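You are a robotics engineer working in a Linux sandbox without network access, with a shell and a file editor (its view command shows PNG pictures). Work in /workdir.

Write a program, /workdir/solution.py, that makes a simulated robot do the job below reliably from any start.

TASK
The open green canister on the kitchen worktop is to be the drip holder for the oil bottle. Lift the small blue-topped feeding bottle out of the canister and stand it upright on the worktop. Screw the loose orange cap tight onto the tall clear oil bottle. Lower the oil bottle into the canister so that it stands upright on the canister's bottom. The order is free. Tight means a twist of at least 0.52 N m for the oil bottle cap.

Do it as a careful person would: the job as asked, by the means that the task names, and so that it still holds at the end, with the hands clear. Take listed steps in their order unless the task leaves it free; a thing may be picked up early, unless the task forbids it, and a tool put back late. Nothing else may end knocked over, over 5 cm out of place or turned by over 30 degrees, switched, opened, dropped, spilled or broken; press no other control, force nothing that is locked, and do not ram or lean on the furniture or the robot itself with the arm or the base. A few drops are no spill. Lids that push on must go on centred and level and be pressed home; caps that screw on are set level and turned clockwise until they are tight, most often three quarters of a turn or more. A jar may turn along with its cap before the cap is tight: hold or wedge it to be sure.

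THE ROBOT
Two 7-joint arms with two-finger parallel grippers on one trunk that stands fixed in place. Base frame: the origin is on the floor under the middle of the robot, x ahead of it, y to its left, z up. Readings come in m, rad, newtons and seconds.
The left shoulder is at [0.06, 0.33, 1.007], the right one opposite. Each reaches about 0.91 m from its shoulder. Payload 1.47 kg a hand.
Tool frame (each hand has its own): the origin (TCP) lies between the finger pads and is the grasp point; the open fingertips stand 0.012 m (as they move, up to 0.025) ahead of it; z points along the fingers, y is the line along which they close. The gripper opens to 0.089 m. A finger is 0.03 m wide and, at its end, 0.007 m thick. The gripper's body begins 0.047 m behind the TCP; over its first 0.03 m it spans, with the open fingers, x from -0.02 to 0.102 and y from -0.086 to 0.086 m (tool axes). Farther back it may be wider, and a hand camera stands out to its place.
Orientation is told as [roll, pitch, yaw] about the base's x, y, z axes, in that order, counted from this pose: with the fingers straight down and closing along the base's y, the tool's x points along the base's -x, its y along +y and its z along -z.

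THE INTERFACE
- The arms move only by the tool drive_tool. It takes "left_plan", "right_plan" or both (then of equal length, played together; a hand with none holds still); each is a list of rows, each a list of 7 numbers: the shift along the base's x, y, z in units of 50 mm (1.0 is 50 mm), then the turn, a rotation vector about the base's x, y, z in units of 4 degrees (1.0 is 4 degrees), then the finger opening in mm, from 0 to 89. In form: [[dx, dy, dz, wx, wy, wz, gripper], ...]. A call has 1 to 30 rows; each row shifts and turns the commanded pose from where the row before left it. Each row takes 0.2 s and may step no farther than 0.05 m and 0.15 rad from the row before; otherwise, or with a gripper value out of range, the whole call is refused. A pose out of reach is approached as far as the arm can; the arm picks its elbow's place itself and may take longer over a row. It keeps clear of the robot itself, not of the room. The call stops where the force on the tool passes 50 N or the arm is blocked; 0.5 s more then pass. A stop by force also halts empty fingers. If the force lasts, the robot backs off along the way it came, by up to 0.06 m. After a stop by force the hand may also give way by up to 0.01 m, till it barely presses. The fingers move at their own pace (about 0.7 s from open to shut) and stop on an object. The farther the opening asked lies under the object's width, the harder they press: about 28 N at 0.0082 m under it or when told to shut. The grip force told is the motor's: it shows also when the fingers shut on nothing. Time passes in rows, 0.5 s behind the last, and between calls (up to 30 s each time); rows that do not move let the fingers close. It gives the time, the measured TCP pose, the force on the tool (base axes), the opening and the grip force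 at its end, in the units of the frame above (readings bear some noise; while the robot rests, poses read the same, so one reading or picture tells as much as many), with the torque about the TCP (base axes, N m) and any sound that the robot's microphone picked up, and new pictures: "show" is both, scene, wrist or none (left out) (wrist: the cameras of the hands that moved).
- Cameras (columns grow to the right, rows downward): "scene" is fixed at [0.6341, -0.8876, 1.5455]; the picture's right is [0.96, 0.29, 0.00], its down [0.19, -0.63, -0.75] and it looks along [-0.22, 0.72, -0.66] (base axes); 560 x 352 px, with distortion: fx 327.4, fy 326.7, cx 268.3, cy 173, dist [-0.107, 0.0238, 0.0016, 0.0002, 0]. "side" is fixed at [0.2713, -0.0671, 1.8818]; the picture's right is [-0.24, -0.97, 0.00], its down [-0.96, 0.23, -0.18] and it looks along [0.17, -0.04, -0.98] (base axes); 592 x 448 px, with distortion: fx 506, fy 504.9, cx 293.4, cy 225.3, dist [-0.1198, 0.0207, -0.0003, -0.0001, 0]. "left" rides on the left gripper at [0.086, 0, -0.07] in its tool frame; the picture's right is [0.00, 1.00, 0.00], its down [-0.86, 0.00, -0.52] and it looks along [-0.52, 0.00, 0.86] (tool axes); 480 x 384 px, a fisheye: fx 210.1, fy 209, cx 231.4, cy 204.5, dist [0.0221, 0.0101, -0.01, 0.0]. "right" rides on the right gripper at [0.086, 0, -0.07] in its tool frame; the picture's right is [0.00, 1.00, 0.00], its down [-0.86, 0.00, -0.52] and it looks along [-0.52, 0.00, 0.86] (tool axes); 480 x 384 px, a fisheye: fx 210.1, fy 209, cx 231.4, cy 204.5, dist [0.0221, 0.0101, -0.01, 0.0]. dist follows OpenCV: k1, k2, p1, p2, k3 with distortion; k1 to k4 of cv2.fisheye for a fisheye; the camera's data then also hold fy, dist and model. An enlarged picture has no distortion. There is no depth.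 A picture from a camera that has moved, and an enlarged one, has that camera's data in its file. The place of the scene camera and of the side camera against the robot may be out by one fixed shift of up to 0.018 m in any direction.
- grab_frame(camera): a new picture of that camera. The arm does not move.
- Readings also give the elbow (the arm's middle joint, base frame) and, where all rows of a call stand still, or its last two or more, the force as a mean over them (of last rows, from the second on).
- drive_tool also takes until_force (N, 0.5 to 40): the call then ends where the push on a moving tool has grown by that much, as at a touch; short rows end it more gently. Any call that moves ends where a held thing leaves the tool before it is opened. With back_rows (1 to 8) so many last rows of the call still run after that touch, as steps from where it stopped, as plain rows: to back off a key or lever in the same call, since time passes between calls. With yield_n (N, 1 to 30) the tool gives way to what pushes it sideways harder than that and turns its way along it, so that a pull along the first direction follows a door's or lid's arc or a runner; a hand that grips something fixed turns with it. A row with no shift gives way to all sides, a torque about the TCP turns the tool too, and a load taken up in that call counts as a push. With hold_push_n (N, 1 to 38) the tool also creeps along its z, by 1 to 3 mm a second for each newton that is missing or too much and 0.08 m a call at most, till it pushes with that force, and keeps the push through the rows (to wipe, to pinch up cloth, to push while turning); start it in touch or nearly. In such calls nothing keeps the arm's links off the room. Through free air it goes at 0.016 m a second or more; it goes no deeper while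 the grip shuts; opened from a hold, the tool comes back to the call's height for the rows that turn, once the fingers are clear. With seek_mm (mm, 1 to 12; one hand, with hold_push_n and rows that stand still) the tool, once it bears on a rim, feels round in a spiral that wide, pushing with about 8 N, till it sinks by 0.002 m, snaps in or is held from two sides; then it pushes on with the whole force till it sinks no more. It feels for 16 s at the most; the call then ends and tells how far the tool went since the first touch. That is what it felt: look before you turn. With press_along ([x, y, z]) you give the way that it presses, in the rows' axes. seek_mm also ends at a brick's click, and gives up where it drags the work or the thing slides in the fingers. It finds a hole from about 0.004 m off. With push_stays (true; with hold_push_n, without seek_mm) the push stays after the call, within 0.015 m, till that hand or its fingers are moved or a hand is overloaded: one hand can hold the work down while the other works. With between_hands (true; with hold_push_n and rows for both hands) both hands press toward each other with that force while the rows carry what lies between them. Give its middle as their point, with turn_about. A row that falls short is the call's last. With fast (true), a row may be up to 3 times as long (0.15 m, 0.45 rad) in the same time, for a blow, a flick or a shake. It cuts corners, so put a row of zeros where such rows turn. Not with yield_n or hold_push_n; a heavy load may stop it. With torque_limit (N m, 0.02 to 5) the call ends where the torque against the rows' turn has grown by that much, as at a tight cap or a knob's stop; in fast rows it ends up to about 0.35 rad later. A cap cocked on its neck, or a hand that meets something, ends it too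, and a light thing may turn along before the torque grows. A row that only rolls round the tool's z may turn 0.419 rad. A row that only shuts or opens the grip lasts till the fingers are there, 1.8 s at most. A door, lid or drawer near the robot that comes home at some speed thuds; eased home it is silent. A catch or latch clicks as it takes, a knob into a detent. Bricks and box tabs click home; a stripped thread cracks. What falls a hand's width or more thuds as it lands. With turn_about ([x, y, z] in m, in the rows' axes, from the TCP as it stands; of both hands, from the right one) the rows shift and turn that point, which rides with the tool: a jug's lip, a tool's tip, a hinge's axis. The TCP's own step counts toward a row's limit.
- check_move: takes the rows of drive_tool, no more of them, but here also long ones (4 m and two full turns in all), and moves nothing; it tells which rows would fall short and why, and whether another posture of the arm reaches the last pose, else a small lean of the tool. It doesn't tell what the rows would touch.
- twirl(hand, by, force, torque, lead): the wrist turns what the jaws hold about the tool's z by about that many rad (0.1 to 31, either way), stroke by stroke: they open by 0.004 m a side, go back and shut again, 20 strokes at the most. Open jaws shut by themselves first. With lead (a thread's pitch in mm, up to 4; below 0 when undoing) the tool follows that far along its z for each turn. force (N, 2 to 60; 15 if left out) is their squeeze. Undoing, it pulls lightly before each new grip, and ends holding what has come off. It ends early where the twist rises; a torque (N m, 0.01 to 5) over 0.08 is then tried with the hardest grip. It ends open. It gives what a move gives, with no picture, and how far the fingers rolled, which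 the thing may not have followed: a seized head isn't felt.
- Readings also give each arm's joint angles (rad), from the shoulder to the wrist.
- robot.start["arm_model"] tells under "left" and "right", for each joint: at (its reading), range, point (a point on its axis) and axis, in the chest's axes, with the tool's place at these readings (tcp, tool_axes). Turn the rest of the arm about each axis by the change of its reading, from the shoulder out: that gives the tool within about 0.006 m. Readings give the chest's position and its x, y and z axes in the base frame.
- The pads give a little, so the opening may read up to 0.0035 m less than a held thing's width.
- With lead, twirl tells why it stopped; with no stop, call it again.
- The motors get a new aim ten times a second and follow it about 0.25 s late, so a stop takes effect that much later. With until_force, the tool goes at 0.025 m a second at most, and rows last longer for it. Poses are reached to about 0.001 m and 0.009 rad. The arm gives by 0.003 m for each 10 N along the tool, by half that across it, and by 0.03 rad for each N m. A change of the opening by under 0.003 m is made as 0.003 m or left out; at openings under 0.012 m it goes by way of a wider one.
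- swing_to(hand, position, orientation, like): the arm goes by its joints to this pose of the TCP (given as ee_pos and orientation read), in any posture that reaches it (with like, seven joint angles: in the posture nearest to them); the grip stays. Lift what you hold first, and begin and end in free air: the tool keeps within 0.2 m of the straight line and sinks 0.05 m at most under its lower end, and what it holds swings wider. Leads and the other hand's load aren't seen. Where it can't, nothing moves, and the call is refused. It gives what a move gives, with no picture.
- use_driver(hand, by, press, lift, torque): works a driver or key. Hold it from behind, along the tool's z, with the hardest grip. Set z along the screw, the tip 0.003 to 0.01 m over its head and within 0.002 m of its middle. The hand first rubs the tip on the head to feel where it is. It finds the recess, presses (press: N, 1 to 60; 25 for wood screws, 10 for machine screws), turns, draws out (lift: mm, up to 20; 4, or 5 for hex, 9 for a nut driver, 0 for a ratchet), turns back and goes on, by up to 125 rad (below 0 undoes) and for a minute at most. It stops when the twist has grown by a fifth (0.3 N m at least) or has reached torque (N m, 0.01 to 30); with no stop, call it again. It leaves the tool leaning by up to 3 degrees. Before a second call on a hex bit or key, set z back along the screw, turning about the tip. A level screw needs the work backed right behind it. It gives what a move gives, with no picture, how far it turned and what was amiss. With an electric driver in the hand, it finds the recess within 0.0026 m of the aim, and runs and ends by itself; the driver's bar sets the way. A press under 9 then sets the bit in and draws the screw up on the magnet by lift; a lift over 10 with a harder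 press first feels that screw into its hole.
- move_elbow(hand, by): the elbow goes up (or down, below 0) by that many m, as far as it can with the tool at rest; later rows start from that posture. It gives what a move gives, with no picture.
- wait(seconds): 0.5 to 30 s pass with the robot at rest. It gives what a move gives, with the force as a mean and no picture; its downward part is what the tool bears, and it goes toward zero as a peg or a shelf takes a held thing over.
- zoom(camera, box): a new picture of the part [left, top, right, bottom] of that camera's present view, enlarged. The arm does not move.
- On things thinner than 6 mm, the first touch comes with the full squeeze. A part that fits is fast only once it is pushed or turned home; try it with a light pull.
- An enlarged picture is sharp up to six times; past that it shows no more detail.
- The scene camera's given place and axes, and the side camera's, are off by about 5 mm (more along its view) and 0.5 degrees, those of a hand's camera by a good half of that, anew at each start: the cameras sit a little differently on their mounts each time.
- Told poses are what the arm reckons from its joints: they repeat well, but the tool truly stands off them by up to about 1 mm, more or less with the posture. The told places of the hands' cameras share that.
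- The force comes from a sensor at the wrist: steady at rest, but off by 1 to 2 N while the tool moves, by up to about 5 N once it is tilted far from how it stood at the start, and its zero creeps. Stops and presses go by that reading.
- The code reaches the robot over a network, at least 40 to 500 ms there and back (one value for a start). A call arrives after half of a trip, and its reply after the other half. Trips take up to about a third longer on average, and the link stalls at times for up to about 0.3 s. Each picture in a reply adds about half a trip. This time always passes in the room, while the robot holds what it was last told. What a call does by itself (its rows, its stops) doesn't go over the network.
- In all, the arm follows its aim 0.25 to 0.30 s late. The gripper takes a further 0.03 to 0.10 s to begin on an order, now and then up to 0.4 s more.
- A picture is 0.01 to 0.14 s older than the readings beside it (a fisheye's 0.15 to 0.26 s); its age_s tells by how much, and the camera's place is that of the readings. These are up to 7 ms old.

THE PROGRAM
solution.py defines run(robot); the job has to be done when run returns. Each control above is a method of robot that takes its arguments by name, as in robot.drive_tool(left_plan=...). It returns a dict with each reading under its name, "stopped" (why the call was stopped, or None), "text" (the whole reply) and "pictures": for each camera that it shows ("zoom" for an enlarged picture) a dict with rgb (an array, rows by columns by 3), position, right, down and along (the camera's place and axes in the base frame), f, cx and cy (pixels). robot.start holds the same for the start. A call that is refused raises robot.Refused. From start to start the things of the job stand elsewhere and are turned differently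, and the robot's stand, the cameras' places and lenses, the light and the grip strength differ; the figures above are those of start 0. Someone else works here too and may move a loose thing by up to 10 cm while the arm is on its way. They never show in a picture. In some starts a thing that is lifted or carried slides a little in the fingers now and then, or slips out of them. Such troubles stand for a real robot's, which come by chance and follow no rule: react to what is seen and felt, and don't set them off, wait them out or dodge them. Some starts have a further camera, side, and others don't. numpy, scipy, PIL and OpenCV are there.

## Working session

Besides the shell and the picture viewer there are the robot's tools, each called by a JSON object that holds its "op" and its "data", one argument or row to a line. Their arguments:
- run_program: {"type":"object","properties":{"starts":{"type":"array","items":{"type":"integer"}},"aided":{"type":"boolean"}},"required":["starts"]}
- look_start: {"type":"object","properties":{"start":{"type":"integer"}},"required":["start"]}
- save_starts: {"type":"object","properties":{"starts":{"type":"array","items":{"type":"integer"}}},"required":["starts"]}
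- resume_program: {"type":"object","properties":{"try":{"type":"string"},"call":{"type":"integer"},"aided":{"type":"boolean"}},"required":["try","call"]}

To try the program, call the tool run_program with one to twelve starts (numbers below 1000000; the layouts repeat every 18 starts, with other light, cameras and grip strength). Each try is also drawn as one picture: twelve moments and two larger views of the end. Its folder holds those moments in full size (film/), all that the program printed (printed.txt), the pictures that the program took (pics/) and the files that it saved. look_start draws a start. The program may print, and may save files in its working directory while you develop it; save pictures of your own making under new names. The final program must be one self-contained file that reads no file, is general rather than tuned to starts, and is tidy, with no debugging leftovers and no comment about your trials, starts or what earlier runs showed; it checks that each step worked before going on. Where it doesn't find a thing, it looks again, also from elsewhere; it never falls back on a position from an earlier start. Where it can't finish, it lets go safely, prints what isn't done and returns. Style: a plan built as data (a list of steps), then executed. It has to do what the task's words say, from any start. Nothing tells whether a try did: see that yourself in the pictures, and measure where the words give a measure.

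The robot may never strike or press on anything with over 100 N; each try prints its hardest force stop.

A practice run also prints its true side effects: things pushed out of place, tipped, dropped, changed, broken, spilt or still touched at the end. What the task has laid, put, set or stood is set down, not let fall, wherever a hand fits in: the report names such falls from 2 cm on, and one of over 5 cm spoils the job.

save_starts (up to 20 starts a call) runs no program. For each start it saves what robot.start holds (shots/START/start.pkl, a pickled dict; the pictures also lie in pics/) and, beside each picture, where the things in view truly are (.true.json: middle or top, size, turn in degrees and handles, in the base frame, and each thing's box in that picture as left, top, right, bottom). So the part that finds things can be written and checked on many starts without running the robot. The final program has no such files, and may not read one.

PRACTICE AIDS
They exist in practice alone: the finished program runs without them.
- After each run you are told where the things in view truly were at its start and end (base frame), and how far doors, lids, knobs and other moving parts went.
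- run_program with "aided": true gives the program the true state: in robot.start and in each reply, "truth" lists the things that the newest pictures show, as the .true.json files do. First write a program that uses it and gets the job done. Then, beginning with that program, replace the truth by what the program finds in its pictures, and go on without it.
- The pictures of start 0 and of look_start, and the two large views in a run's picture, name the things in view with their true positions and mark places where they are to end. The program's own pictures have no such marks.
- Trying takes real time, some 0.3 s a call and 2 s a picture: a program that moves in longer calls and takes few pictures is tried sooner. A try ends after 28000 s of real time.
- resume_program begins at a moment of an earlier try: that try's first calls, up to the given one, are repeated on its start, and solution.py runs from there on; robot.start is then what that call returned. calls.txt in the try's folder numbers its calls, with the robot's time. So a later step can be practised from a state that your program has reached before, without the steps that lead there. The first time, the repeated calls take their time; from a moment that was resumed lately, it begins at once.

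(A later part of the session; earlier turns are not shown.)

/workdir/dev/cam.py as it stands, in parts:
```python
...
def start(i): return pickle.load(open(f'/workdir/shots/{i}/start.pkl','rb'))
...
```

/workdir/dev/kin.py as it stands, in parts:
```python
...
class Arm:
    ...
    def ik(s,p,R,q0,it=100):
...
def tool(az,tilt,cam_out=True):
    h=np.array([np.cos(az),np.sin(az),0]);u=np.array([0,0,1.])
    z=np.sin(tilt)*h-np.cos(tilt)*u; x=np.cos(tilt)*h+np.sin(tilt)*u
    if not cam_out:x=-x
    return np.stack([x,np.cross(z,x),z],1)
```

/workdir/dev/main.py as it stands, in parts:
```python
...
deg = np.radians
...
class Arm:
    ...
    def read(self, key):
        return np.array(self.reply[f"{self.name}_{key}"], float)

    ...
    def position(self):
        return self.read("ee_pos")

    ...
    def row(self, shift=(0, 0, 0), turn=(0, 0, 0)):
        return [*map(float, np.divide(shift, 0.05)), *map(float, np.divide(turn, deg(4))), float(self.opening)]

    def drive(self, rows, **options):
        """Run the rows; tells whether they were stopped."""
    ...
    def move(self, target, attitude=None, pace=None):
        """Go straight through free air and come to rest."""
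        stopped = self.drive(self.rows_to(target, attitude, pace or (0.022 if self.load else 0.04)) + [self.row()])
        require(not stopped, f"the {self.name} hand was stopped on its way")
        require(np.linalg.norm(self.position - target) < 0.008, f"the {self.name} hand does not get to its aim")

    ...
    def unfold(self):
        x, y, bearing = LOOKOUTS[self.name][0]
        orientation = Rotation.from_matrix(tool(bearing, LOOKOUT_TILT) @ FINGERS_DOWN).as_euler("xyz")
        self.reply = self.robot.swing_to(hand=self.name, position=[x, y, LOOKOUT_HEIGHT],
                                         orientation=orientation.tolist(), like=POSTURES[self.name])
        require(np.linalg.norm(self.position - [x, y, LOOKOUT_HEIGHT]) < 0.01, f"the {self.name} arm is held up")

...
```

```bash
cd /workdir/runs; grep -v "      fit" 010_start11/out.txt | cut -c1-210 | head -90
```

```text
STEP unfold the arms
  END level None {'open oil bottle': None, 'cap': None, 'feeding bottle': None, 'canister': None} qL [0.063, -0.834, 0.021, 2.293, 0.396, 1.314, -0.826] qR [-0.82, -0.967, 0.391, 2.299, 0.586, 1.307, -0.536]
STEP find the things
  t8.9 l n2  [359.8, 221.2, 1169.2] att [-50.2, 29.7] F [0.2, -0.3, -0.1] Mz 0.00 w 88.7 j7 -0.82  
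  t10.0 r n2  [400.2, -339.8, 1170.2] att [-0.0, 29.7] F [0.4, -0.4, -0.2] Mz 0.06 w 88.7 j7 -0.53  
  t12.3 r n6  [450.1, -160.1, 1169.9] att [-0.0, 30.3] F [0.3, -0.9, -0.2] Mz 0.10 w 88.7 j7 -0.16  
    FIND r open oil bottle [640.4, -329.9, 802.0] rel [-21.2, 170.3, 413.4]
    FIND r cap [521.1, -48.7, 802.0] rel [-124.6, -110.8, 353.6]
    FIND r feeding bottle [693.4, -37.2, 802.0] rel [24.2, -122.4, 440.6]
    FIND r canister [692.7, -39.3, 802.0] rel [23.6, -120.3, 440.2]
  END level 0.802 {'open oil bottle': [640.4, -329.9, 802.0], 'cap': [521.1, -48.7, 802.0], 'feeding bottle': [693.4, -37.2, 802.0], 'canister': [692.7, -39.3, 802.0]} qL [0.061, -0.831, 0.019, 2.292, 0.391, 1.
STEP take hold of the oil bottle
  t18.8 r n11  [591.0, -428.5, 1121.7] att [63.4, 54.9] F [-0.8, 0.6, -1.0] Mz -0.11 w 88.7 j7 -1.81  
  t20.9 r n7  [590.2, -427.5, 1027.1] att [62.9, 90.1] F [-1.3, 0.5, -1.7] Mz -0.20 w 88.7 j7 -2.32  
    FIND r open oil bottle [637.0, -330.0, 802.0] rel [-225.3, -2.9, 107.7]
  t22.9 r n2  [587.8, -428.6, 1027.4] att [62.9, 90.0] F [-1.1, 0.4, -1.9] Mz -0.16 w 88.7 j7 -2.32  
  t24.6 r n5  [586.8, -427.9, 875.9] att [63.5, 90.0] F [-1.2, 0.4, -1.7] Mz -0.17 w 88.7 j7 -2.57  
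  t25.9 r n3  [608.4, -388.2, 877.7] att [63.4, 90.0] F [-1.1, 0.3, -1.6] Mz -0.14 w 88.7 j7 -2.58  
    FIND r open oil bottle [639.3, -327.7, 801.8] rel [-75.9, 0.4, 68.0]
  t27.8 r n2  [608.8, -385.6, 877.6] att [62.9, 90.0] F [-1.2, 0.5, -1.7] Mz -0.18 w 88.7 j7 -2.58  
  t31.2 r n7 {'until_force': 4} [640.2, -327.2, 876.6] att [63.0, 90.0] F [-1.0, 0.4, -1.6] Mz -0.15 w 88.7 j7 -2.58  
  t33.1 r n1  [640.3, -327.4, 876.7] att [63.3, 90.0] F [-1.1, 0.3, -1.9] Mz -0.15 w 56.8 j7 -2.58  
  END level 0.802 {'open oil bottle': [639.3, -327.7, 802.0], 'cap': [521.1, -48.7, 802.0], 'feeding bottle': [693.4, -37.2, 802.0], 'canister': [692.7, -39.3, 802.0]} qL [0.061, -0.831, 0.019, 2.292, 0.391, 1.
STEP bring it to the left hand
  t34.6 r n4  [640.0, -327.7, 888.5] att [63.3, 89.9] F [-1.0, 0.2, -3.4] Mz -0.14 w 56.8 j7 -2.56  
  t39.2 r n19  [484.0, -124.3, 888.1] att [84.7, 90.0] F [-1.5, 1.0, -3.5] Mz -0.23 w 56.8 j7 -2.75  
  t41.6 r n16 {'until_force': 3} [483.5, -124.3, 876.4] att [84.8, 90.0] F [-1.5, 0.9, -1.7] Mz -0.24 w 56.8 j7 -2.78 STOP stopped in row 8 (right hand): the force on the tool changed by as much as was asked; t
  t42.8 r n1  [483.5, -124.3, 876.4] att [84.7, 90.0] F [-1.5, 1.1, -1.9] Mz -0.23 w 66.1 j7 -2.78  
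  t43.9 r n2  [483.7, -123.7, 877.5] att [85.2, 90.0] F [-1.6, 1.0, -1.8] Mz -0.25 w 66.4 j7 -2.77  
  t45.6 r n1  [483.8, -124.0, 877.6] att [85.2, 90.0] F [-1.5, 0.7, -1.7] Mz -0.24 w 56.8 j7 -2.77  
    FIND r open oil bottle [482.8, -124.2, 802.2] rel [-75.4, -1.0, -0.3]
    SHIFT right [0.0, 1.0, 0.0]
  END level 0.802 {'open oil bottle': [484.0, -124.0, 802.0], 'cap': [521.1, -48.7, 802.0], 'feeding bottle': [693.4, -37.2, 802.0], 'canister': [692.7, -39.3, 802.0]} qL [0.061, -0.831, 0.019, 2.292, 0.391, 1.
STEP pick up the cap
    FIND l cap [521.4, -52.7, 802.0] rel [90.8, 50.0, 474.6]
  t49.8 l n10  [520.9, -49.2, 1072.1] att [-69.3, 0.1] F [0.1, 0.1, 0.3] Mz 0.00 w 60.0 j7 -0.40  
    FIND l cap [519.4, -52.7, 802.0] rel [2.2, 3.7, 270.1]
  t53.3 l n10  [520.7, -49.1, 1072.4] att [110.9, 0.0] F [0.3, -0.2, 0.2] Mz 0.00 w 60.0 j7 2.62  
    FIND l cap [519.3, -45.4, 802.0] rel [3.9, 0.0, 270.4]
  t55.9 l n6  [519.1, -49.4, 1071.9] att [80.0, 0.1] F [0.2, 0.2, 0.0] Mz 0.00 w 60.0 j7 2.11  
  t57.8 l n6  [519.3, -48.3, 887.1] att [80.6, 0.2] F [0.4, 0.0, 0.2] Mz 0.01 w 60.0 j7 2.12  
    FIND l cap [521.6, -47.4, 802.0] rel [1.0, 2.3, 85.1]
  t59.9 l n3  [520.3, -48.4, 846.5] att [80.7, -0.5] F [1.5, 1.5, -0.5] Mz 0.03 w 60.0 j7 2.13  
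  t61.0 l n2  [520.9, -48.8, 844.9] att [80.4, -0.5] F [2.8, 3.2, 2.5] Mz 0.06 w 60.0 j7 2.13  
  t63.1 l n26 {'until_force': 4} [519.7, -48.7, 836.9] att [80.7, -0.5] F [1.9, 1.8, -1.1] Mz 0.05 w 60.0 j7 2.13 STOP stopped in row 7 (left hand): the force on the tool changed by as much as was asked; the co
  t64.5 l n2  [519.1, -48.8, 841.6] att [80.5, 0.6] F [2.4, 3.8, -1.6] Mz 0.02 w 60.0 j7 2.14  
  t66.1 l n1  [518.8, -48.7, 841.8] att [80.2, 0.6] F [2.5, 4.0, 0.2] Mz 0.04 w 41.2 j7 2.14  
    FIND l cap [520.2, -47.0, 802.6] rel [1.4, 1.3, 39.2]
    SHIFT left [-2.0, -0.5, -12.8]
  END level 0.8154 {'open oil bottle': [484.0, -124.0, 815.4], 'cap': [519.4, -49.1, 815.4], 'feeding bottle': [693.4, -37.2, 815.4], 'canister': [692.7, -39.3, 815.4]} qL [0.607, 0.559, 0.103, 1.644, -0.073, 0
STEP set the cap on the neck
  t70.2 l n13  [517.8, -50.7, 1086.9] att [80.2, 1.0] F [0.2, -0.2, 0.1] Mz 0.00 w 41.2 j7 2.12  
  t72.5 l n41  [514.1, -60.1, 1086.6] att [58.6, 1.0] F [0.0, 0.0, 0.0] Mz 0.00 w 0.0 j7 1.78 STOP stopped in row 6 (left hand): the held thing left the tool; the commanded pose is now the measured one 
EXC Setback('the cap has slipped out of the fingers')
  t73.8 l n1  [514.1, -60.1, 1086.5] att [58.7, 1.0] F [0.1, 0.0, -0.1] Mz 0.01 w 69.9 j7 1.78  
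  t75.1 l n3  [514.1, -60.7, 1126.4] att [58.7, 1.0] F [0.3, 0.1, 0.1] Mz 0.00 w 69.9 j7 1.77  
  t76.2 l n2  [513.7, -61.6, 1125.7] att [58.6, 0.9] F [0.1, 0.2, 0.0] Mz 0.00 w 69.9 j7 1.77  
STEP pick up the cap
    FIND l cap [623.1, -59.5, 815.4] rel [53.8, 91.6, 311.4]
  t81.7 l n20  [519.0, -47.7, 1085.4] att [-69.4, -0.0] F [0.1, 0.1, -0.2] Mz 0.00 w 60.0 j7 -0.41  
    FIND l cap [622.1, -62.7, 815.4] rel [50.3, -91.0, 270.1]
EXC Setback('the cap has moved')
  t83.8 l n3  [519.5, -47.4, 1125.7] att [-69.3, 0.0] F [0.2, -0.2, 0.0] Mz 0.00 w 60.0 j7 -0.42  
  t84.9 l n2  [519.5, -47.5, 1125.6] att [-69.3, 0.0] F [0.1, -0.2, 0.1] Mz 0.00 w 60.0 j7 -0.42  
STEP pick up the cap
    FIND l cap [622.0, -62.5, 815.4] rel [50.3, -90.0, 310.4]
  t86.7 l n4  [548.8, -52.5, 1112.9] att [-68.4, 0.0] F [0.4, -0.4, -0.5] Mz 0.01 w 60.0 j7 -0.46  
EXC Setback('the left hand does not get to its aim')
STEP pick up the cap
    FIND l cap [621.8, -62.6, 815.4] rel [36.3, -64.2, 297.5]
  t88.4 l n3  [549.9, -52.2, 1112.0] att [-68.4, 0.2] F [0.4, -0.1, 0.0] Mz 0.01 w 60.0 j7 -0.47  
EXC Setback('the left hand does not get to its aim')
STEP pick up the cap
    FIND l cap [622.0, -62.7, 815.4] rel [35.4, -62.3, 296.9]
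  t90.1 l n3  [551.5, -51.7, 1111.0] att [-68.3, 0.2] F [0.2, 0.0, 0.1] Mz 0.01 w 60.0 j7 -0.47  
EXC Setback('the left hand does not get to its aim')
  t91.3 r n1 {'until_force': 3} [484.0, -125.1, 878.3] att [85.2, 89.6] F [-1.7, 1.1, -1.1] Mz -0.24 w 56.8 j7 -2.76 STOP stopped in row 1 (right hand): the force on the tool changed by as much as was asked; th
  t92.6 r n1  [484.0, -125.1, 878.3] att [85.2, 89.6] F [-1.4, 1.1, -1.6] Mz -0.21 w 88.7 j7 -2.76  
  t94.0 r n3  [483.6, -125.1, 918.5] att [85.2, 89.5] F [-1.5, 1.2, -1.8] Mz -0.25 w 88.7 j7 -2.68  
  t96.1 r n7  [479.9, -175.3, 1125.7] att [85.2, 89.7] F [-1.5, 1.2, -1.9] Mz -0.24 w 88.7 j7 -2.19  
```

View /workdir/runs/010_start0/film.png

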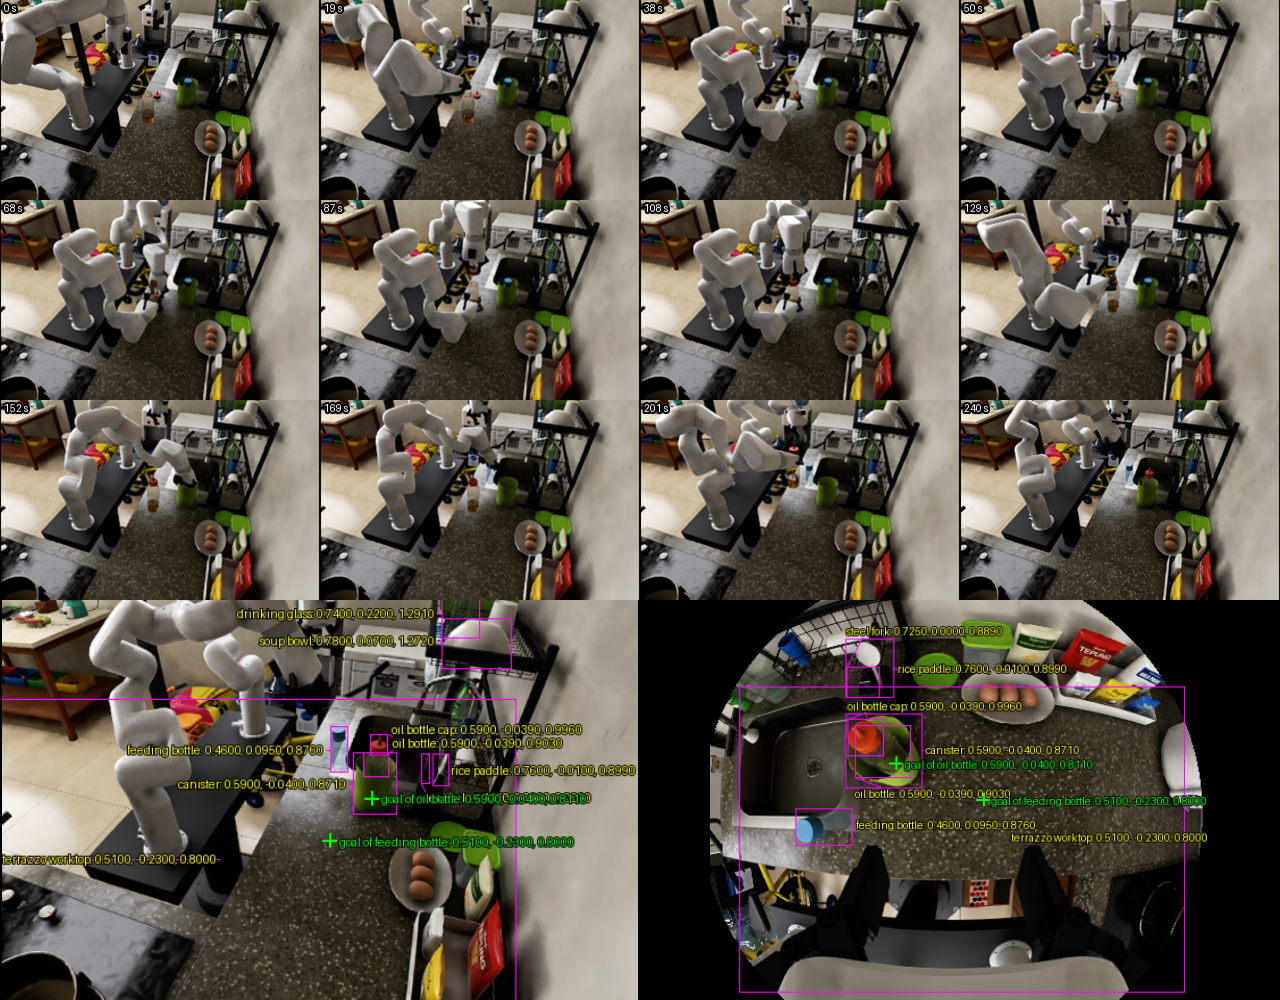

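```bash
cd /workdir/runs; sed -n '/STEP pick up the cap/,$p' 010_start0/out.txt | grep -v "      fit" | sed 's/ qL.*//; s/STOP stopped in row/STOP/; s/the force on the tool changed.*/touch/' | cut -c1-170 | head -120
```

```text
STEP pick up the cap
    FIND l cap [418.1, -52.4, 802.0] rel [31.9, 131.8, 441.3]
  t49.9 l n9  [419.6, -52.7, 1071.5] att [-76.5, 0.0] F [-0.4, 0.2, -0.5] Mz 0.00 w 60.1 j7 -0.43  
    FIND l cap [418.2, -53.6, 802.0] rel [0.5, 0.8, 269.5]
  t53.7 l n10  [419.5, -52.5, 1071.6] att [103.2, -0.1] F [0.5, -0.3, 0.1] Mz 0.00 w 60.1 j7 2.67  
    FIND l cap [422.1, -48.8, 802.0] rel [3.5, 3.4, 269.6]
  t56.7 l n6  [420.3, -50.9, 1071.8] att [73.6, -0.1] F [0.3, -0.3, -0.1] Mz 0.00 w 60.1 j7 2.15  
  t58.7 l n6  [419.2, -51.7, 886.9] att [73.2, 0.3] F [0.0, -0.4, -0.1] Mz -0.01 w 60.1 j7 2.21  
    FIND l cap [422.7, -49.5, 802.0] rel [2.7, 2.6, 84.9]
  t60.9 l n2  [420.9, -50.7, 846.8] att [73.2, -0.1] F [0.3, -0.3, -0.3] Mz 0.00 w 60.1 j7 2.23  
  t62.1 l n2  [420.0, -51.2, 842.5] att [73.7, -0.1] F [0.7, -0.2, -0.4] Mz 0.00 w 60.1 j7 2.24  
  t66.3 l n25 {'until_force': 4} [420.3, -51.7, 821.2] att [73.7, -0.1] F [0.3, 0.0, 0.3] Mz 0.00 w 60.1 j7 2.26 STOP 17 (left hand): touch
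  t67.6 l n2  [420.3, -50.5, 826.9] att [73.2, 0.3] F [0.2, 0.1, -0.8] Mz -0.01 w 60.1 j7 2.25  
  t68.8 l n1  [420.3, -50.8, 827.1] att [73.2, 0.3] F [0.0, 0.1, -0.5] Mz -0.01 w 41.5 j7 2.25  
    FIND l cap [422.2, -52.1, 797.7] rel [-0.9, 2.2, 29.4]
    SHIFT left [0.3, -2.2, -2.0]
  END level 0.7997000000000001 {'open oil bottle': [428.0, -164.0, 799.7], 'cap': [420.2, -51.2, 799.7], 'feeding bottle': [590.6, -41.1, 799.7], 'canister': [590.4, -43.
STEP set the cap on the neck
  t73.2 l n13  [419.7, -51.6, 1069.3] att [73.2, 0.3] F [0.4, 0.1, -0.4] Mz 0.00 w 41.5 j7 2.15  
  t83.1 l n41  [428.0, -162.9, 1068.5] att [-83.3, -0.1] F [0.3, -0.2, -0.1] Mz 0.01 w 41.5 j7 -0.32  
    FIND l open oil bottle [427.5, -165.4, 799.7] rel [2.9, 0.0, 268.8]
  t86.9 l n10  [428.2, -162.4, 1068.8] att [96.4, -0.4] F [0.2, -0.5, -0.6] Mz 0.00 w 41.5 j7 2.69  
    FIND l open oil bottle [427.9, -164.1, 799.7] rel [0.2, -1.0, 269.1]
    FIND l cap [428.4, -163.5, 1041.6] rel [-0.9, 0.0, 27.2]
  t90.1 l n3  [427.4, -164.5, 1040.6] att [96.9, 0.1] F [0.5, 0.0, -0.8] Mz 0.00 w 41.5 j7 2.70  
  t91.4 l n2  [427.9, -162.9, 1033.7] att [96.4, 0.1] F [0.4, -0.3, -0.5] Mz 0.00 w 41.5 j7 2.69  
  t95.1 l n16 {'until_force': 4} [427.6, -163.4, 1011.5] att [96.4, 0.1] F [-0.2, -0.4, 0.5] Mz 0.00 w 41.5 j7 2.69 STOP 15 (left hand): touch
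    FIND l cap [427.9, -164.4, 984.1] rel [-1.1, 0.2, 27.4]
  END level 0.7997000000000001 {'open oil bottle': [427.7, -164.7, 799.7], 'cap': [420.2, -51.2, 799.7], 'feeding bottle': [590.6, -41.1, 799.7], 'canister': [590.4, -43.
STEP screw the cap down
  t101.5 l n28 {'hold_push_n': 5, 'torque_limit': 0.2} [427.9, -163.8, 1008.6] att [-154.8, 0.0] F [0.0, 0.1, 0.6] Mz -0.48 w 41.5 j7 -1.50 STOP 24 (left hand): the torqu
    FIND l cap [426.2, -165.0, 982.8] rel [2.0, -0.3, 25.8]
  END level 0.7997000000000001 {'open oil bottle': [427.7, -164.7, 799.7], 'cap': [420.2, -51.2, 799.7], 'feeding bottle': [590.6, -41.1, 799.7], 'canister': [590.4, -43.
STEP tighten the cap
  t103.7 l n1  [428.0, -163.8, 1008.5] att [-153.8, -0.0] F [-0.2, -0.7, 0.1] Mz 0.00 w 59.5 j7 -1.48  
  t105.8 l n6  [428.6, -163.5, 1008.8] att [-67.8, -0.1] F [-0.4, -0.1, -0.5] Mz -0.01 w 59.5 j7 -0.07  
  t107.7 l n1  [428.1, -163.7, 1008.9] att [-67.9, -0.1] F [-0.6, -1.0, 0.2] Mz 0.01 w 41.2 j7 -0.07  
  t109.0 l n2  [427.8, -163.9, 1008.8] att [-69.5, -0.1] F [-0.7, -0.6, -0.5] Mz 0.43 w 41.2 j7 -0.10  
  t110.2 l n2  [428.3, -163.8, 1008.7] att [-71.6, -0.1] F [-1.0, -0.5, -0.3] Mz 0.51 w 41.2 j7 -0.14  
  t111.5 l n2  [427.8, -164.0, 1008.8] att [-73.7, 0.0] F [-0.3, -1.8, -0.1] Mz 0.56 w 41.2 j7 -0.17  
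  t112.8 l n2  [427.9, -163.9, 1008.7] att [-75.8, -0.1] F [0.0, -0.2, -0.5] Mz 0.66 w 41.2 j7 -0.21  
  t114.0 l n2  [428.0, -163.9, 1008.7] att [-77.9, 0.0] F [-0.8, -0.6, -0.4] Mz 0.73 w 41.2 j7 -0.24  
  t115.5 l n1  [427.9, -163.9, 1008.7] att [-79.4, -0.1] F [0.3, -0.1, -0.2] Mz 0.00 w 59.5 j7 -0.26  
  END level 0.7997000000000001 {'capped oil bottle': [427.7, -164.7, 799.7], 'feeding bottle': [590.6, -41.1, 799.7], 'canister': [590.4, -43.5, 799.7]}
STEP let go of the oil bottle
  t116.9 l n3  [427.5, -163.6, 1048.7] att [-79.4, -0.1] F [-0.2, -0.4, 0.3] Mz -0.01 w 59.5 j7 -0.28  
  t118.4 l n3  [428.4, -163.7, 1109.8] att [-79.4, -0.0] F [-0.1, -0.2, -0.6] Mz 0.00 w 59.5 j7 -0.32  
  t121.5 l n11  [360.2, 220.4, 1169.8] att [-49.8, 30.0] F [0.3, 0.3, -0.6] Mz -0.04 w 59.5 j7 -0.87  
  t122.9 r n1  [427.8, -164.4, 877.1] att [84.6, 90.5] F [-0.6, 0.3, -0.9] Mz -0.11 w 88.7 j7 -2.86  
  t124.3 r n3  [421.7, -233.7, 877.3] att [84.6, 90.5] F [-0.2, 0.2, -0.8] Mz -0.06 w 88.7 j7 -2.86  
  t125.8 r n3  [421.5, -233.8, 917.1] att [84.6, 90.5] F [-0.5, 0.1, -1.0] Mz -0.11 w 88.7 j7 -2.77  
  t127.8 r n6  [416.8, -283.8, 1109.7] att [84.7, 90.5] F [-0.2, 0.2, -1.2] Mz -0.07 w 88.7 j7 -2.28  
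  END level 0.7997000000000001 {'capped oil bottle': [427.7, -164.7, 799.7], 'feeding bottle': [590.6, -41.1, 799.7], 'canister': [590.4, -43.5, 799.7]}
STEP find the things again
  t129.1 l n2  [360.2, 220.3, 1169.7] att [-49.9, 29.9] F [0.3, 0.6, -0.7] Mz -0.05 w 59.5 j7 -0.87  
  t133.4 r n17  [400.9, -340.3, 1169.8] att [0.1, 30.1] F [-0.9, -0.7, -0.3] Mz 0.06 w 88.7 j7 -0.63  
  t135.8 r n6  [449.9, -158.9, 1169.8] att [0.1, 30.0] F [-0.5, -0.4, -0.2] Mz 0.03 w 88.7 j7 -0.26  
    FIND r capped oil bottle [427.3, -165.2, 799.7] rel [-204.4, 6.9, 309.3]
    FIND r feeding bottle [591.1, -39.4, 799.7] rel [-62.3, -118.5, 391.5]
    FIND r canister [590.9, -42.0, 799.7] rel [-62.5, -115.9, 391.4]
  END level 0.7997000000000001 {'capped oil bottle': [427.3, -165.2, 799.7], 'feeding bottle': [591.1, -39.4, 799.7], 'canister': [590.9, -42.0, 799.7]}
STEP take hold of the feeding bottle
  t141.9 r n10  [576.4, -65.9, 1090.6] att [59.9, 28.0] F [-0.6, -0.3, -0.5] Mz -0.04 w 58.9 j7 -1.13  
    FIND r feeding bottle [590.2, -41.5, 799.7] rel [-111.9, 0.7, 270.0]
  t144.5 r n4  [589.5, -41.3, 988.7] att [59.9, 28.0] F [-0.5, -0.1, -0.8] Mz -0.05 w 58.9 j7 -1.25  
    FIND r feeding bottle [589.4, -42.4, 799.7] rel [-89.7, 1.2, 166.4]
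  t146.7 r n2  [589.7, -42.4, 994.1] att [60.3, 27.6] F [-0.3, -0.6, -0.7] Mz -0.02 w 58.9 j7 -1.25  
  t150.1 r n13 {'until_force': 5} [590.0, -43.2, 934.2] att [59.8, 28.0] F [-0.4, -0.1, -0.8] Mz -0.04 w 58.9 j7 -1.35  
  t152.1 r n1  [589.9, -43.2, 934.4] att [59.7, 28.0] F [-0.5, -0.1, -0.8] Mz -0.04 w 49.3 j7 -1.35  
    FIND r feeding bottle [590.9, -41.2, 805.8] rel [-58.3, 0.1, 114.7]
    SHIFT right [-2.9, -0.6, 0.8]
  END level 0.7997000000000001 {'capped oil bottle': [427.3, -165.2, 799.7], 'feeding bottle': [589.4, -42.4, 799.7], 'canister': [590.9, -42.0, 799.7]}
STEP stand it on the worktop
  t156.4 r n13  [589.5, -42.8, 1101.0] att [59.8, 28.3] F [-0.7, -0.1, -0.8] Mz -0.07 w 49.3 j7 -1.09  
    FIND r feeding bottle [589.7, -42.3, 970.9] rel [-61.2, -0.4, 114.8]
  t160.2 r n10  [468.1, 92.1, 1101.2] att [59.9, 28.0] F [-0.1, -0.3, -1.2] Mz -0.01 w 49.3 j7 -0.81  
    FIND r feeding bottle [468.5, 92.4, 971.3] rel [-60.4, 0.7, 114.9]
  t162.3 r n2  [468.3, 92.0, 1101.2] att [59.9, 28.0] F [-0.3, -0.3, -1.1] Mz -0.03 w 49.3 j7 -0.81  
  t169.3 r n16 {'until_force': 4} [468.2, 91.8, 949.1] att [59.5, 27.8] F [0.0, -0.2, -1.2] Mz 0.00 w 49.3 j7 -1.02  
  t172.3 r n20 {'until_force': 3} [467.5, 92.0, 932.5] att [59.5, 28.2] F [-0.4, -0.2, -0.3] Mz -0.03 w 49.3 j7 -1.06 STOP 11 (right hand): touch
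    FIND r feeding bottle [467.6, 92.5, 802.3] rel [-61.0, -0.2, 115.0]
  t174.7 r n1  [467.4, 92.1, 932.5] att [59.5, 28.2] F [-0.4, -0.3, -0.7] Mz -0.03 w 80.0 j7 -1.06  
  t176.3 r n4  [467.9, 92.1, 1021.9] att [59.5, 28.2] F [-0.4, -0.7, -0.9] Mz -0.02 w 80.0 j7 -0.91  
    FIND r feeding bottle [453.5, 92.3, 799.7] rel [-111.3, -12.5, 192.5]
  t178.7 r n3  [467.5, 91.8, 1062.4] att [59.6, 28.2] F [0.1, -0.1, -0.6] Mz -0.01 w 80.0 j7 -0.86  
  t180.2 r n3  [455.6, 72.0, 1109.7] att [59.5, 28.2] F [-0.3, -0.1, -0.4] Mz -0.03 w 80.0 j7 -0.82  
  END level 0.7997000000000001 {'capped oil bottle': [427.3, -165.2, 799.7], 'feeding bottle': [453.5, 92.3, 799.7], 'canister': [590.9, -42.0, 799.7]}
STEP take hold of the capped bottle
  t183.0 r n10  [405.7, -263.0, 1109.8] att [77.8, 64.8] F [-0.2, 0.0, -0.9] Mz -0.06 w 84.9 j7 -2.02  
  t184.5 r n3  [407.4, -263.3, 1047.5] att [78.3, 65.0] F [-0.5, -0.4, -0.6] Mz -0.08 w 84.9 j7 -2.17  
    FIND r capped oil bottle [428.4, -167.0, 799.7] rel [-183.0, 1.7, 193.9]
  t187.0 r n4  [413.4, -235.1, 967.6] att [78.2, 65.0] F [-0.3, -0.2, -1.0] Mz -0.07 w 84.9 j7 -2.34  
    FIND r capped oil bottle [428.5, -165.6, 798.3] rel [-123.5, 0.6, 136.0]
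  t189.1 r n2  [413.9, -233.9, 967.6] att [78.2, 64.9] F [-0.4, -0.2, -1.0] Mz -0.08 w 84.9 j7 -2.34  
  t192.8 r n8 {'until_force': 4} [428.8, -165.8, 947.9] att [77.7, 64.9] F [-0.5, -0.3, -0.4] Mz -0.08 w 84.9 j7 -2.35  
  t194.8 r n1  [428.6, -166.1, 948.3] att [77.6, 65.0] F [-1.3, -0.6, 2.3] Mz -0.08 w 56.4 j7 -2.35  
    FIND r capped oil bottle [428.9, -166.1, 798.9] rel [-135.3, 0.1, 63.3]
    SHIFT right [-2.3, -0.8, 0.4]
  END level 0.7997000000000001 {'capped oil bottle': [428.5, -165.6, 799.7], 'feeding bottle': [453.5, 92.3, 799.7], 'canister': [590.9, -42.0, 799.7]}
STEP lower it into the canister
  t197.6 l n5  [390.8, 137.6, 1119.5] att [-45.1, 49.9] F [-0.2, 0.9, -0.8] Mz -0.06 w 59.5 j7 -0.91  
  t201.0 r n13  [428.5, -166.2, 1119.8] att [77.6, 64.9] F [-0.6, -0.5, -2.4] Mz -0.10 w 56.4 j7 -1.90  
    FIND r capped oil bottle [428.5, -165.9, 970.4] rel [-135.2, -0.2, 63.6]
    FIND l canister [591.1, -42.7, 799.7] rel [-71.3, -14.6, 411.9]
  t205.8 r n11  [591.2, -42.8, 1119.9] att [77.9, 65.3] F [-0.6, -0.5, -2.6] Mz -0.10 w 56.4 j7 -1.77  
    FIND l canister [591.2, -42.2, 799.7] rel [-71.5, -15.1, 411.6]
    FIND r capped oil bottle [591.0, -43.2, 971.9] rel [-134.7, 0.5, 61.4]
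  t209.1 r n2  [592.3, -42.6, 1119.7] att [78.3, 64.8] F [-0.4, -0.3, -2.4] Mz -0.07 w 56.4 j7 -1.76  
  t216.0 r n15 {'until_force': 4} [590.5, -40.1, 971.0] att [77.9, 64.9] F [-0.4, 0.0, -2.3] Mz -0.08 w 56.4 j7 -2.13  
  t219.2 r n20 {'until_force': 3} [590.0, -41.7, 952.4] att [77.9, 64.9] F [-0.3, -0.3, -0.8] Mz -0.06 w 56.4 j7 -2.18 STOP 12 (right hand): touch
    FIND r capped oil bottle [590.0, -41.3, 803.5] rel [-134.6, -0.3, 63.6]
  t221.3 r n1  [590.1, -41.7, 952.4] att [77.9, 64.9] F [-0.3, -0.1, -0.8] Mz -0.07 w 74.1 j7 -2.18  
  t222.6 r n2  [589.9, -41.9, 987.1] att [77.8, 64.9] F [-0.3, -0.3, -0.9] Mz -0.06 w 74.1 j7 -2.09  
  t224.4 r n4  [568.5, -139.9, 1027.5] att [78.1, 64.9] F [-0.3, 0.0, -0.6] Mz -0.07 w 74.1 j7 -2.06  
    FIND r capped oil bottle [590.6, -38.8, 799.7] rel [-162.4, 1.0, 190.3]
  t226.7 r n3  [569.5, -139.9, 1067.3] att [78.0, 64.9] F [0.1, -0.4, -1.0] Mz -0.02 w 74.1 j7 -1.97  
  t228.1 r n3  [559.9, -183.5, 1109.7] att [78.0, 64.9] F [-0.6, 0.1, -1.1] Mz -0.13 w 74.1 j7 -1.91  
  END level 0.7997000000000001 {'capped oil bottle': [590.6, -38.8, 799.7], 'feeding bottle': [453.5, 92.3, 799.7], 'canister': [591.2, -42.2, 799.7]}
STEP check the result
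  t229.8 l n4  [359.5, 220.0, 1170.0] att [-50.1, 30.3] F [0.3, 0.2, -0.7] Mz -0.03 w 59.5 j7 -0.86  
```

```bash
cd /workdir/dev; cat > reach.py <<'E'
from kin import *
np.set_printoptions(precision=2,suppress=True,linewidth=200)
st=start(0); L=Arm(st,'left'); R=Arm(st,'right'); S=np.array([.06,.33,0])
for z in (.83,.88,.93,.98,1.01,1.04,1.07,1.11):
    q=np.array([.6,.3,.1,1.5,0,1.2,0]); a=np.radians(-45); best=0
    for r in np.arange(.5,.8,.004):
        q,e=L.ik(S+[r*np.cos(a),r*np.sin(a),z],tool(a,0),q,300)
        if e>5e-4:break
        best=r;qb=q
    print(z,round(best,3),qb)
for y in (-.2,-.1,-.05,0,.04):
    for x in (.38,.45,.52,.58):
        for az in (85,70):
            q,e=R.ik(np.array([x,y,.875]),tool(np.radians(az),np.pi/2),[-0.37,0.443,0.229,2.358,1.468,1.508,-2.789],300); print((x,y,az),'%.4f'%e,q[[3,6]],end=' | ')
    print()
E
python3 reach.py
```

```text
0.83 0.72 [ 0.76  1.22  0.1   0.51 -0.09  1.4   0.02]
0.88 0.712 [ 0.76  1.13  0.1   0.54 -0.09  1.47  0.02]
0.93 0.7 [ 0.75  1.04  0.11  0.56 -0.09  1.54  0.03]
0.98 0.684 [ 0.75  0.96  0.12  0.57 -0.1   1.62  0.03]
1.01 0.672 [ 0.75  0.9   0.12  0.58 -0.1   1.66  0.03]
1.04 0.66 [ 0.75  0.88  0.12  0.53 -0.1   1.74  0.03]
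1.07 0.644 [ 0.75  0.81  0.13  0.55 -0.09  1.78  0.03]
1.11 0.62 [ 0.74  0.74  0.13  0.56 -0.09  1.85  0.03]
(0.38, -0.2, 85) 0.0000 [ 2.56 -2.91] | (0.38, -0.2, 70) 0.0001 [ 2.76 -3.  ] | (0.45, -0.2, 85) 0.0000 [ 2.35 -2.81] | (0.45, -0.2, 70) 0.0000 [ 2.56 -2.91] | (0.52, -0.2, 85) 0.0000 [ 2.12 -2.7 ] | (0.52, -0.2, 70) 0.0000 [ 2.34 -2.81] | (0.58, -0.2, 85) 0.0000 [ 1.89 -2.59] | (0.58, -0.2, 70) 0.0000 [ 2.14 -2.72] | 
(0.38, -0.1, 85) 0.0000 [ 2.63 -2.94] | (0.38, -0.1, 70) 0.0057 [ 2.82 -3.02] | (0.45, -0.1, 85) 0.0000 [ 2.41 -2.84] | (0.45, -0.1, 70) 0.0000 [ 2.6  -2.97] | (0.52, -0.1, 85) 0.0000 [ 2.17 -2.73] | (0.52, -0.1, 70) 0.0000 [ 2.37 -2.88] | (0.58, -0.1, 85) 0.0000 [ 1.94 -2.63] | (0.58, -0.1, 70) 0.0000 [ 2.16 -2.79] | 
(0.38, -0.05, 85) 0.0000 [ 2.62 -2.96] | (0.38, -0.05, 70) 0.0042 [ 2.8  -3.02] | (0.45, -0.05, 85) 0.0000 [ 2.4  -2.86] | (0.45, -0.05, 70) 0.0001 [ 2.57 -3.  ] | (0.52, -0.05, 85) 0.0000 [ 2.16 -2.75] | (0.52, -0.05, 70) 0.0000 [ 2.35 -2.91] | (0.58, -0.05, 85) 0.0000 [ 1.94 -2.64] | (0.58, -0.05, 70) 0.0000 [ 2.14 -2.82] | 
(0.38, 0, 85) 0.0000 [ 2.58 -2.98] | (0.38, 0, 70) 0.0013 [ 2.75 -3.02] | (0.45, 0, 85) 0.0000 [ 2.36 -2.88] | (0.45, 0, 70) 0.0001 [ 2.53 -3.02] | (0.52, 0, 85) 0.0000 [ 2.13 -2.76] | (0.52, 0, 70) 0.0000 [ 2.3  -2.95] | (0.58, 0, 85) 0.0000 [ 1.9  -2.65] | (0.58, 0, 70) 0.0000 [ 2.09 -2.85] | 
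(0.38, 0.04, 85) 0.0000 [ 2.53 -3.  ] | (0.38, 0.04, 70) 0.0003 [ 2.69 -3.02] | (0.45, 0.04, 85) 0.0001 [ 2.31 -2.89] | (0.45, 0.04, 70) 0.0001 [ 2.47 -3.02] | (0.52, 0.04, 85) 0.0001 [ 2.08 -2.77] | (0.52, 0.04, 70) 0.0000 [ 2.24 -2.98] | (0.58, 0.04, 85) 0.0000 [ 1.86 -2.66] | (0.58, 0.04, 70) 0.0000 [ 2.04 -2.88] | 
```

```bash
cd /workdir/dev; cat > x1.py <<'E'

def run(robot):
    L = Arm(robot, "left"); L.unfold()
    L.move(np.array([.45, -.1, 1.09]), (deg(90), 0.0))
    cmd = L.position.copy(); out = []
    def step(d, n=1, **k):
        nonlocal cmd
        d = np.array(d) / 1000; cmd = cmd + d
        L.drive([L.row(d / n)] * n + ([] if k else [L.row()]), **k)
        print((d * 1000).round(1).tolist(), n, ((L.position - cmd) * 1000).round(1).tolist(), (L.read("orientation")[:2] * 1000).round().tolist(), end=" | ")
    for d, n in [((0,0,0),1),((0,0,0),3),((0,0,-10),1),((0,0,-5),1),((0,0,-5),1),((0,0,-2),1),((0,0,-2),1),((0,.5,0),1),((0,.5,0),1),((0,.5,0),1),((0,-.5,0),1),((0,-.5,0),1),((0,-.5,0),1),((0,0,24),1),((0,0,-10),1),((0,0,-10),1),((0,0,20),1),((0,0,-10),1),((0,0,-10),1),((0,0,20),1)]:
        step(d, n)
    print()
    for _ in range(4): step((0,0,-8), 4, until_force=4)
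E
cat main.py x1.py > ../solution.py
```

```text
(no output)
```

{"op": "run_program", "data": {
  "starts": [0]
}}

```text
start 0: the program ran to its end; ended at 40 s after 26 calls; force stops 0; side effects: none; picture: runs/011_start0/film.png
truly, at the start (base frame, m): feeding bottle middle [0.59, -0.04, 0.879], turned -90.0 degrees; terrazzo worktop top [0.51, -0.23, 0.8], turned -90.0 degrees; oil bottle middle [0.425, -0.248, 0.899], turned 177.0 degrees; canister middle [0.59, -0.04, 0.871], turned -90.0 degrees; drinking glass middle [0.74, 0.22, 1.291], turned -90.0 degrees; soup bowl middle [0.78, 0.07, 1.272], turned -90.0 degrees; oil bottle cap middle [0.42, -0.05, 0.81], turned -90.0 degrees
truly, at the end (base frame, m): feeding bottle middle [0.59, -0.04, 0.879], turned -90.0 degrees; terrazzo worktop top [0.51, -0.23, 0.8], turned -90.0 degrees; oil bottle middle [0.425, -0.248, 0.899], turned 177.0 degrees; canister middle [0.59, -0.04, 0.871], turned -90.0 degrees; oil bottle cap middle [0.42, -0.05, 0.81], turned -90.0 degrees; steel fork middle [0.725, 0.0, 0.889], turned -178.0 degrees; rice paddle middle [0.76, -0.01, 0.899], turned 0.0 degrees; cutlery holder middle [0.75, -0.003, 0.85], turned -90.0 degrees; egg middle [0.757, -0.243, 0.823], turned -5.0 degrees; training cup middle [0.831, 0.037, 0.946], turned -12.0 degrees; egg middle [0.756, -0.289, 0.823], turned -2.0 degrees; soup bowl middle [0.78, 0.07, 1.272], turned -90.0 degrees; egg dish middle [0.75, -0.29, 0.816], turned -90.0 degrees; egg middle [0.756, -0.335, 0.823], turned 0.0 degrees
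[0.0, 0.0, 0.0] 1 [0.0, 0.4, 0.3] [2.0, -2.0] | [0.0, 0.0, 0.0] 3 [0.0, 0.3, 0.3] [2.0, -2.0] | [0.0, 0.0, -10.0] 1 [-0.1, 0.7, 0.4] [2.0, -2.0] | [0.0, 0.0, -5.0] 1 [-0.1, 0.2, 0.9] [2.0, -2.0] | [0.0, 0.0, -5.0] 1 [0.0, 0.4, 0.5] [2.0, -2.0] | [0.0, 0.0, -2.0] 1 [0.1, 0.4, 0.8] [2.0, -2.0] | [0.0, 0.0, -2.0] 1 [0.1, 0.3, 0.5] [2.0, -2.0] | [0.0, 0.5, 0.0] 1 [0.1, -0.1, 0.6] [2.0, -2.0] | [0.0, 0.5, 0.0] 1 [-0.2, 0.4, 0.7] [2.0, -2.0] | [0.0, 0.5, 0.0] 1 [-0.2, -0.2, 0.7] [2.0, -2.0] | [0.0, -0.5, 0.0] 1 [-0.2, 0.3, 0.7] [2.0, -2.0] | [0.0, -0.5, 0.0] 1 [0.1, -0.1, 0.6] [2.0, -2.0] | [0.0, -0.5, 0.0] 1 [0.1, 0.5, 0.7] [2.0, -2.0] | [0.0, 0.0, 24.0] 1 [-0.3, 0.6, 0.9] [2.0, -2.0] | [0.0, 0.0, -10.0] 1 [0.1, 0.9, 0.4] [2.0, -2.0] | [0.0, 0.0, -10.0] 1 [-0.1, 0.9, 1.0] [2.0, -2.0] | [0.0, 0.0, 20.0] 1 [-0.1, 0.4, -0.0] [2.0, -2.0] | [0.0, 0.0, -10.0] 1 [0.0, 0.8, 0.4] [2.0, -2.0] | [0.0, 0.0, -10.0] 1 [0.0, 0.4, 1.2] [2.0, -2.0] | [0.0, 0.0, 20.0] 1 [0.2, 0.2, 0.5] [2.0, -2.0] | 
[0.0, 0.0, -8.0] 4 [0.2, -0.2, 0.8] [2.0, -2.0] | [0.0, 0.0, -8.0] 4 [0.1, 0.0, 1.0] [2.0, -2.0] | [0.0, 0.0, -8.0] 4 [0.2, 0.4, 1.0] [2.0, -2.0] | [0.0, 0.0, -8.0] 4 [0.2, -0.1, 0.6] [2.0, -2.0] |
```

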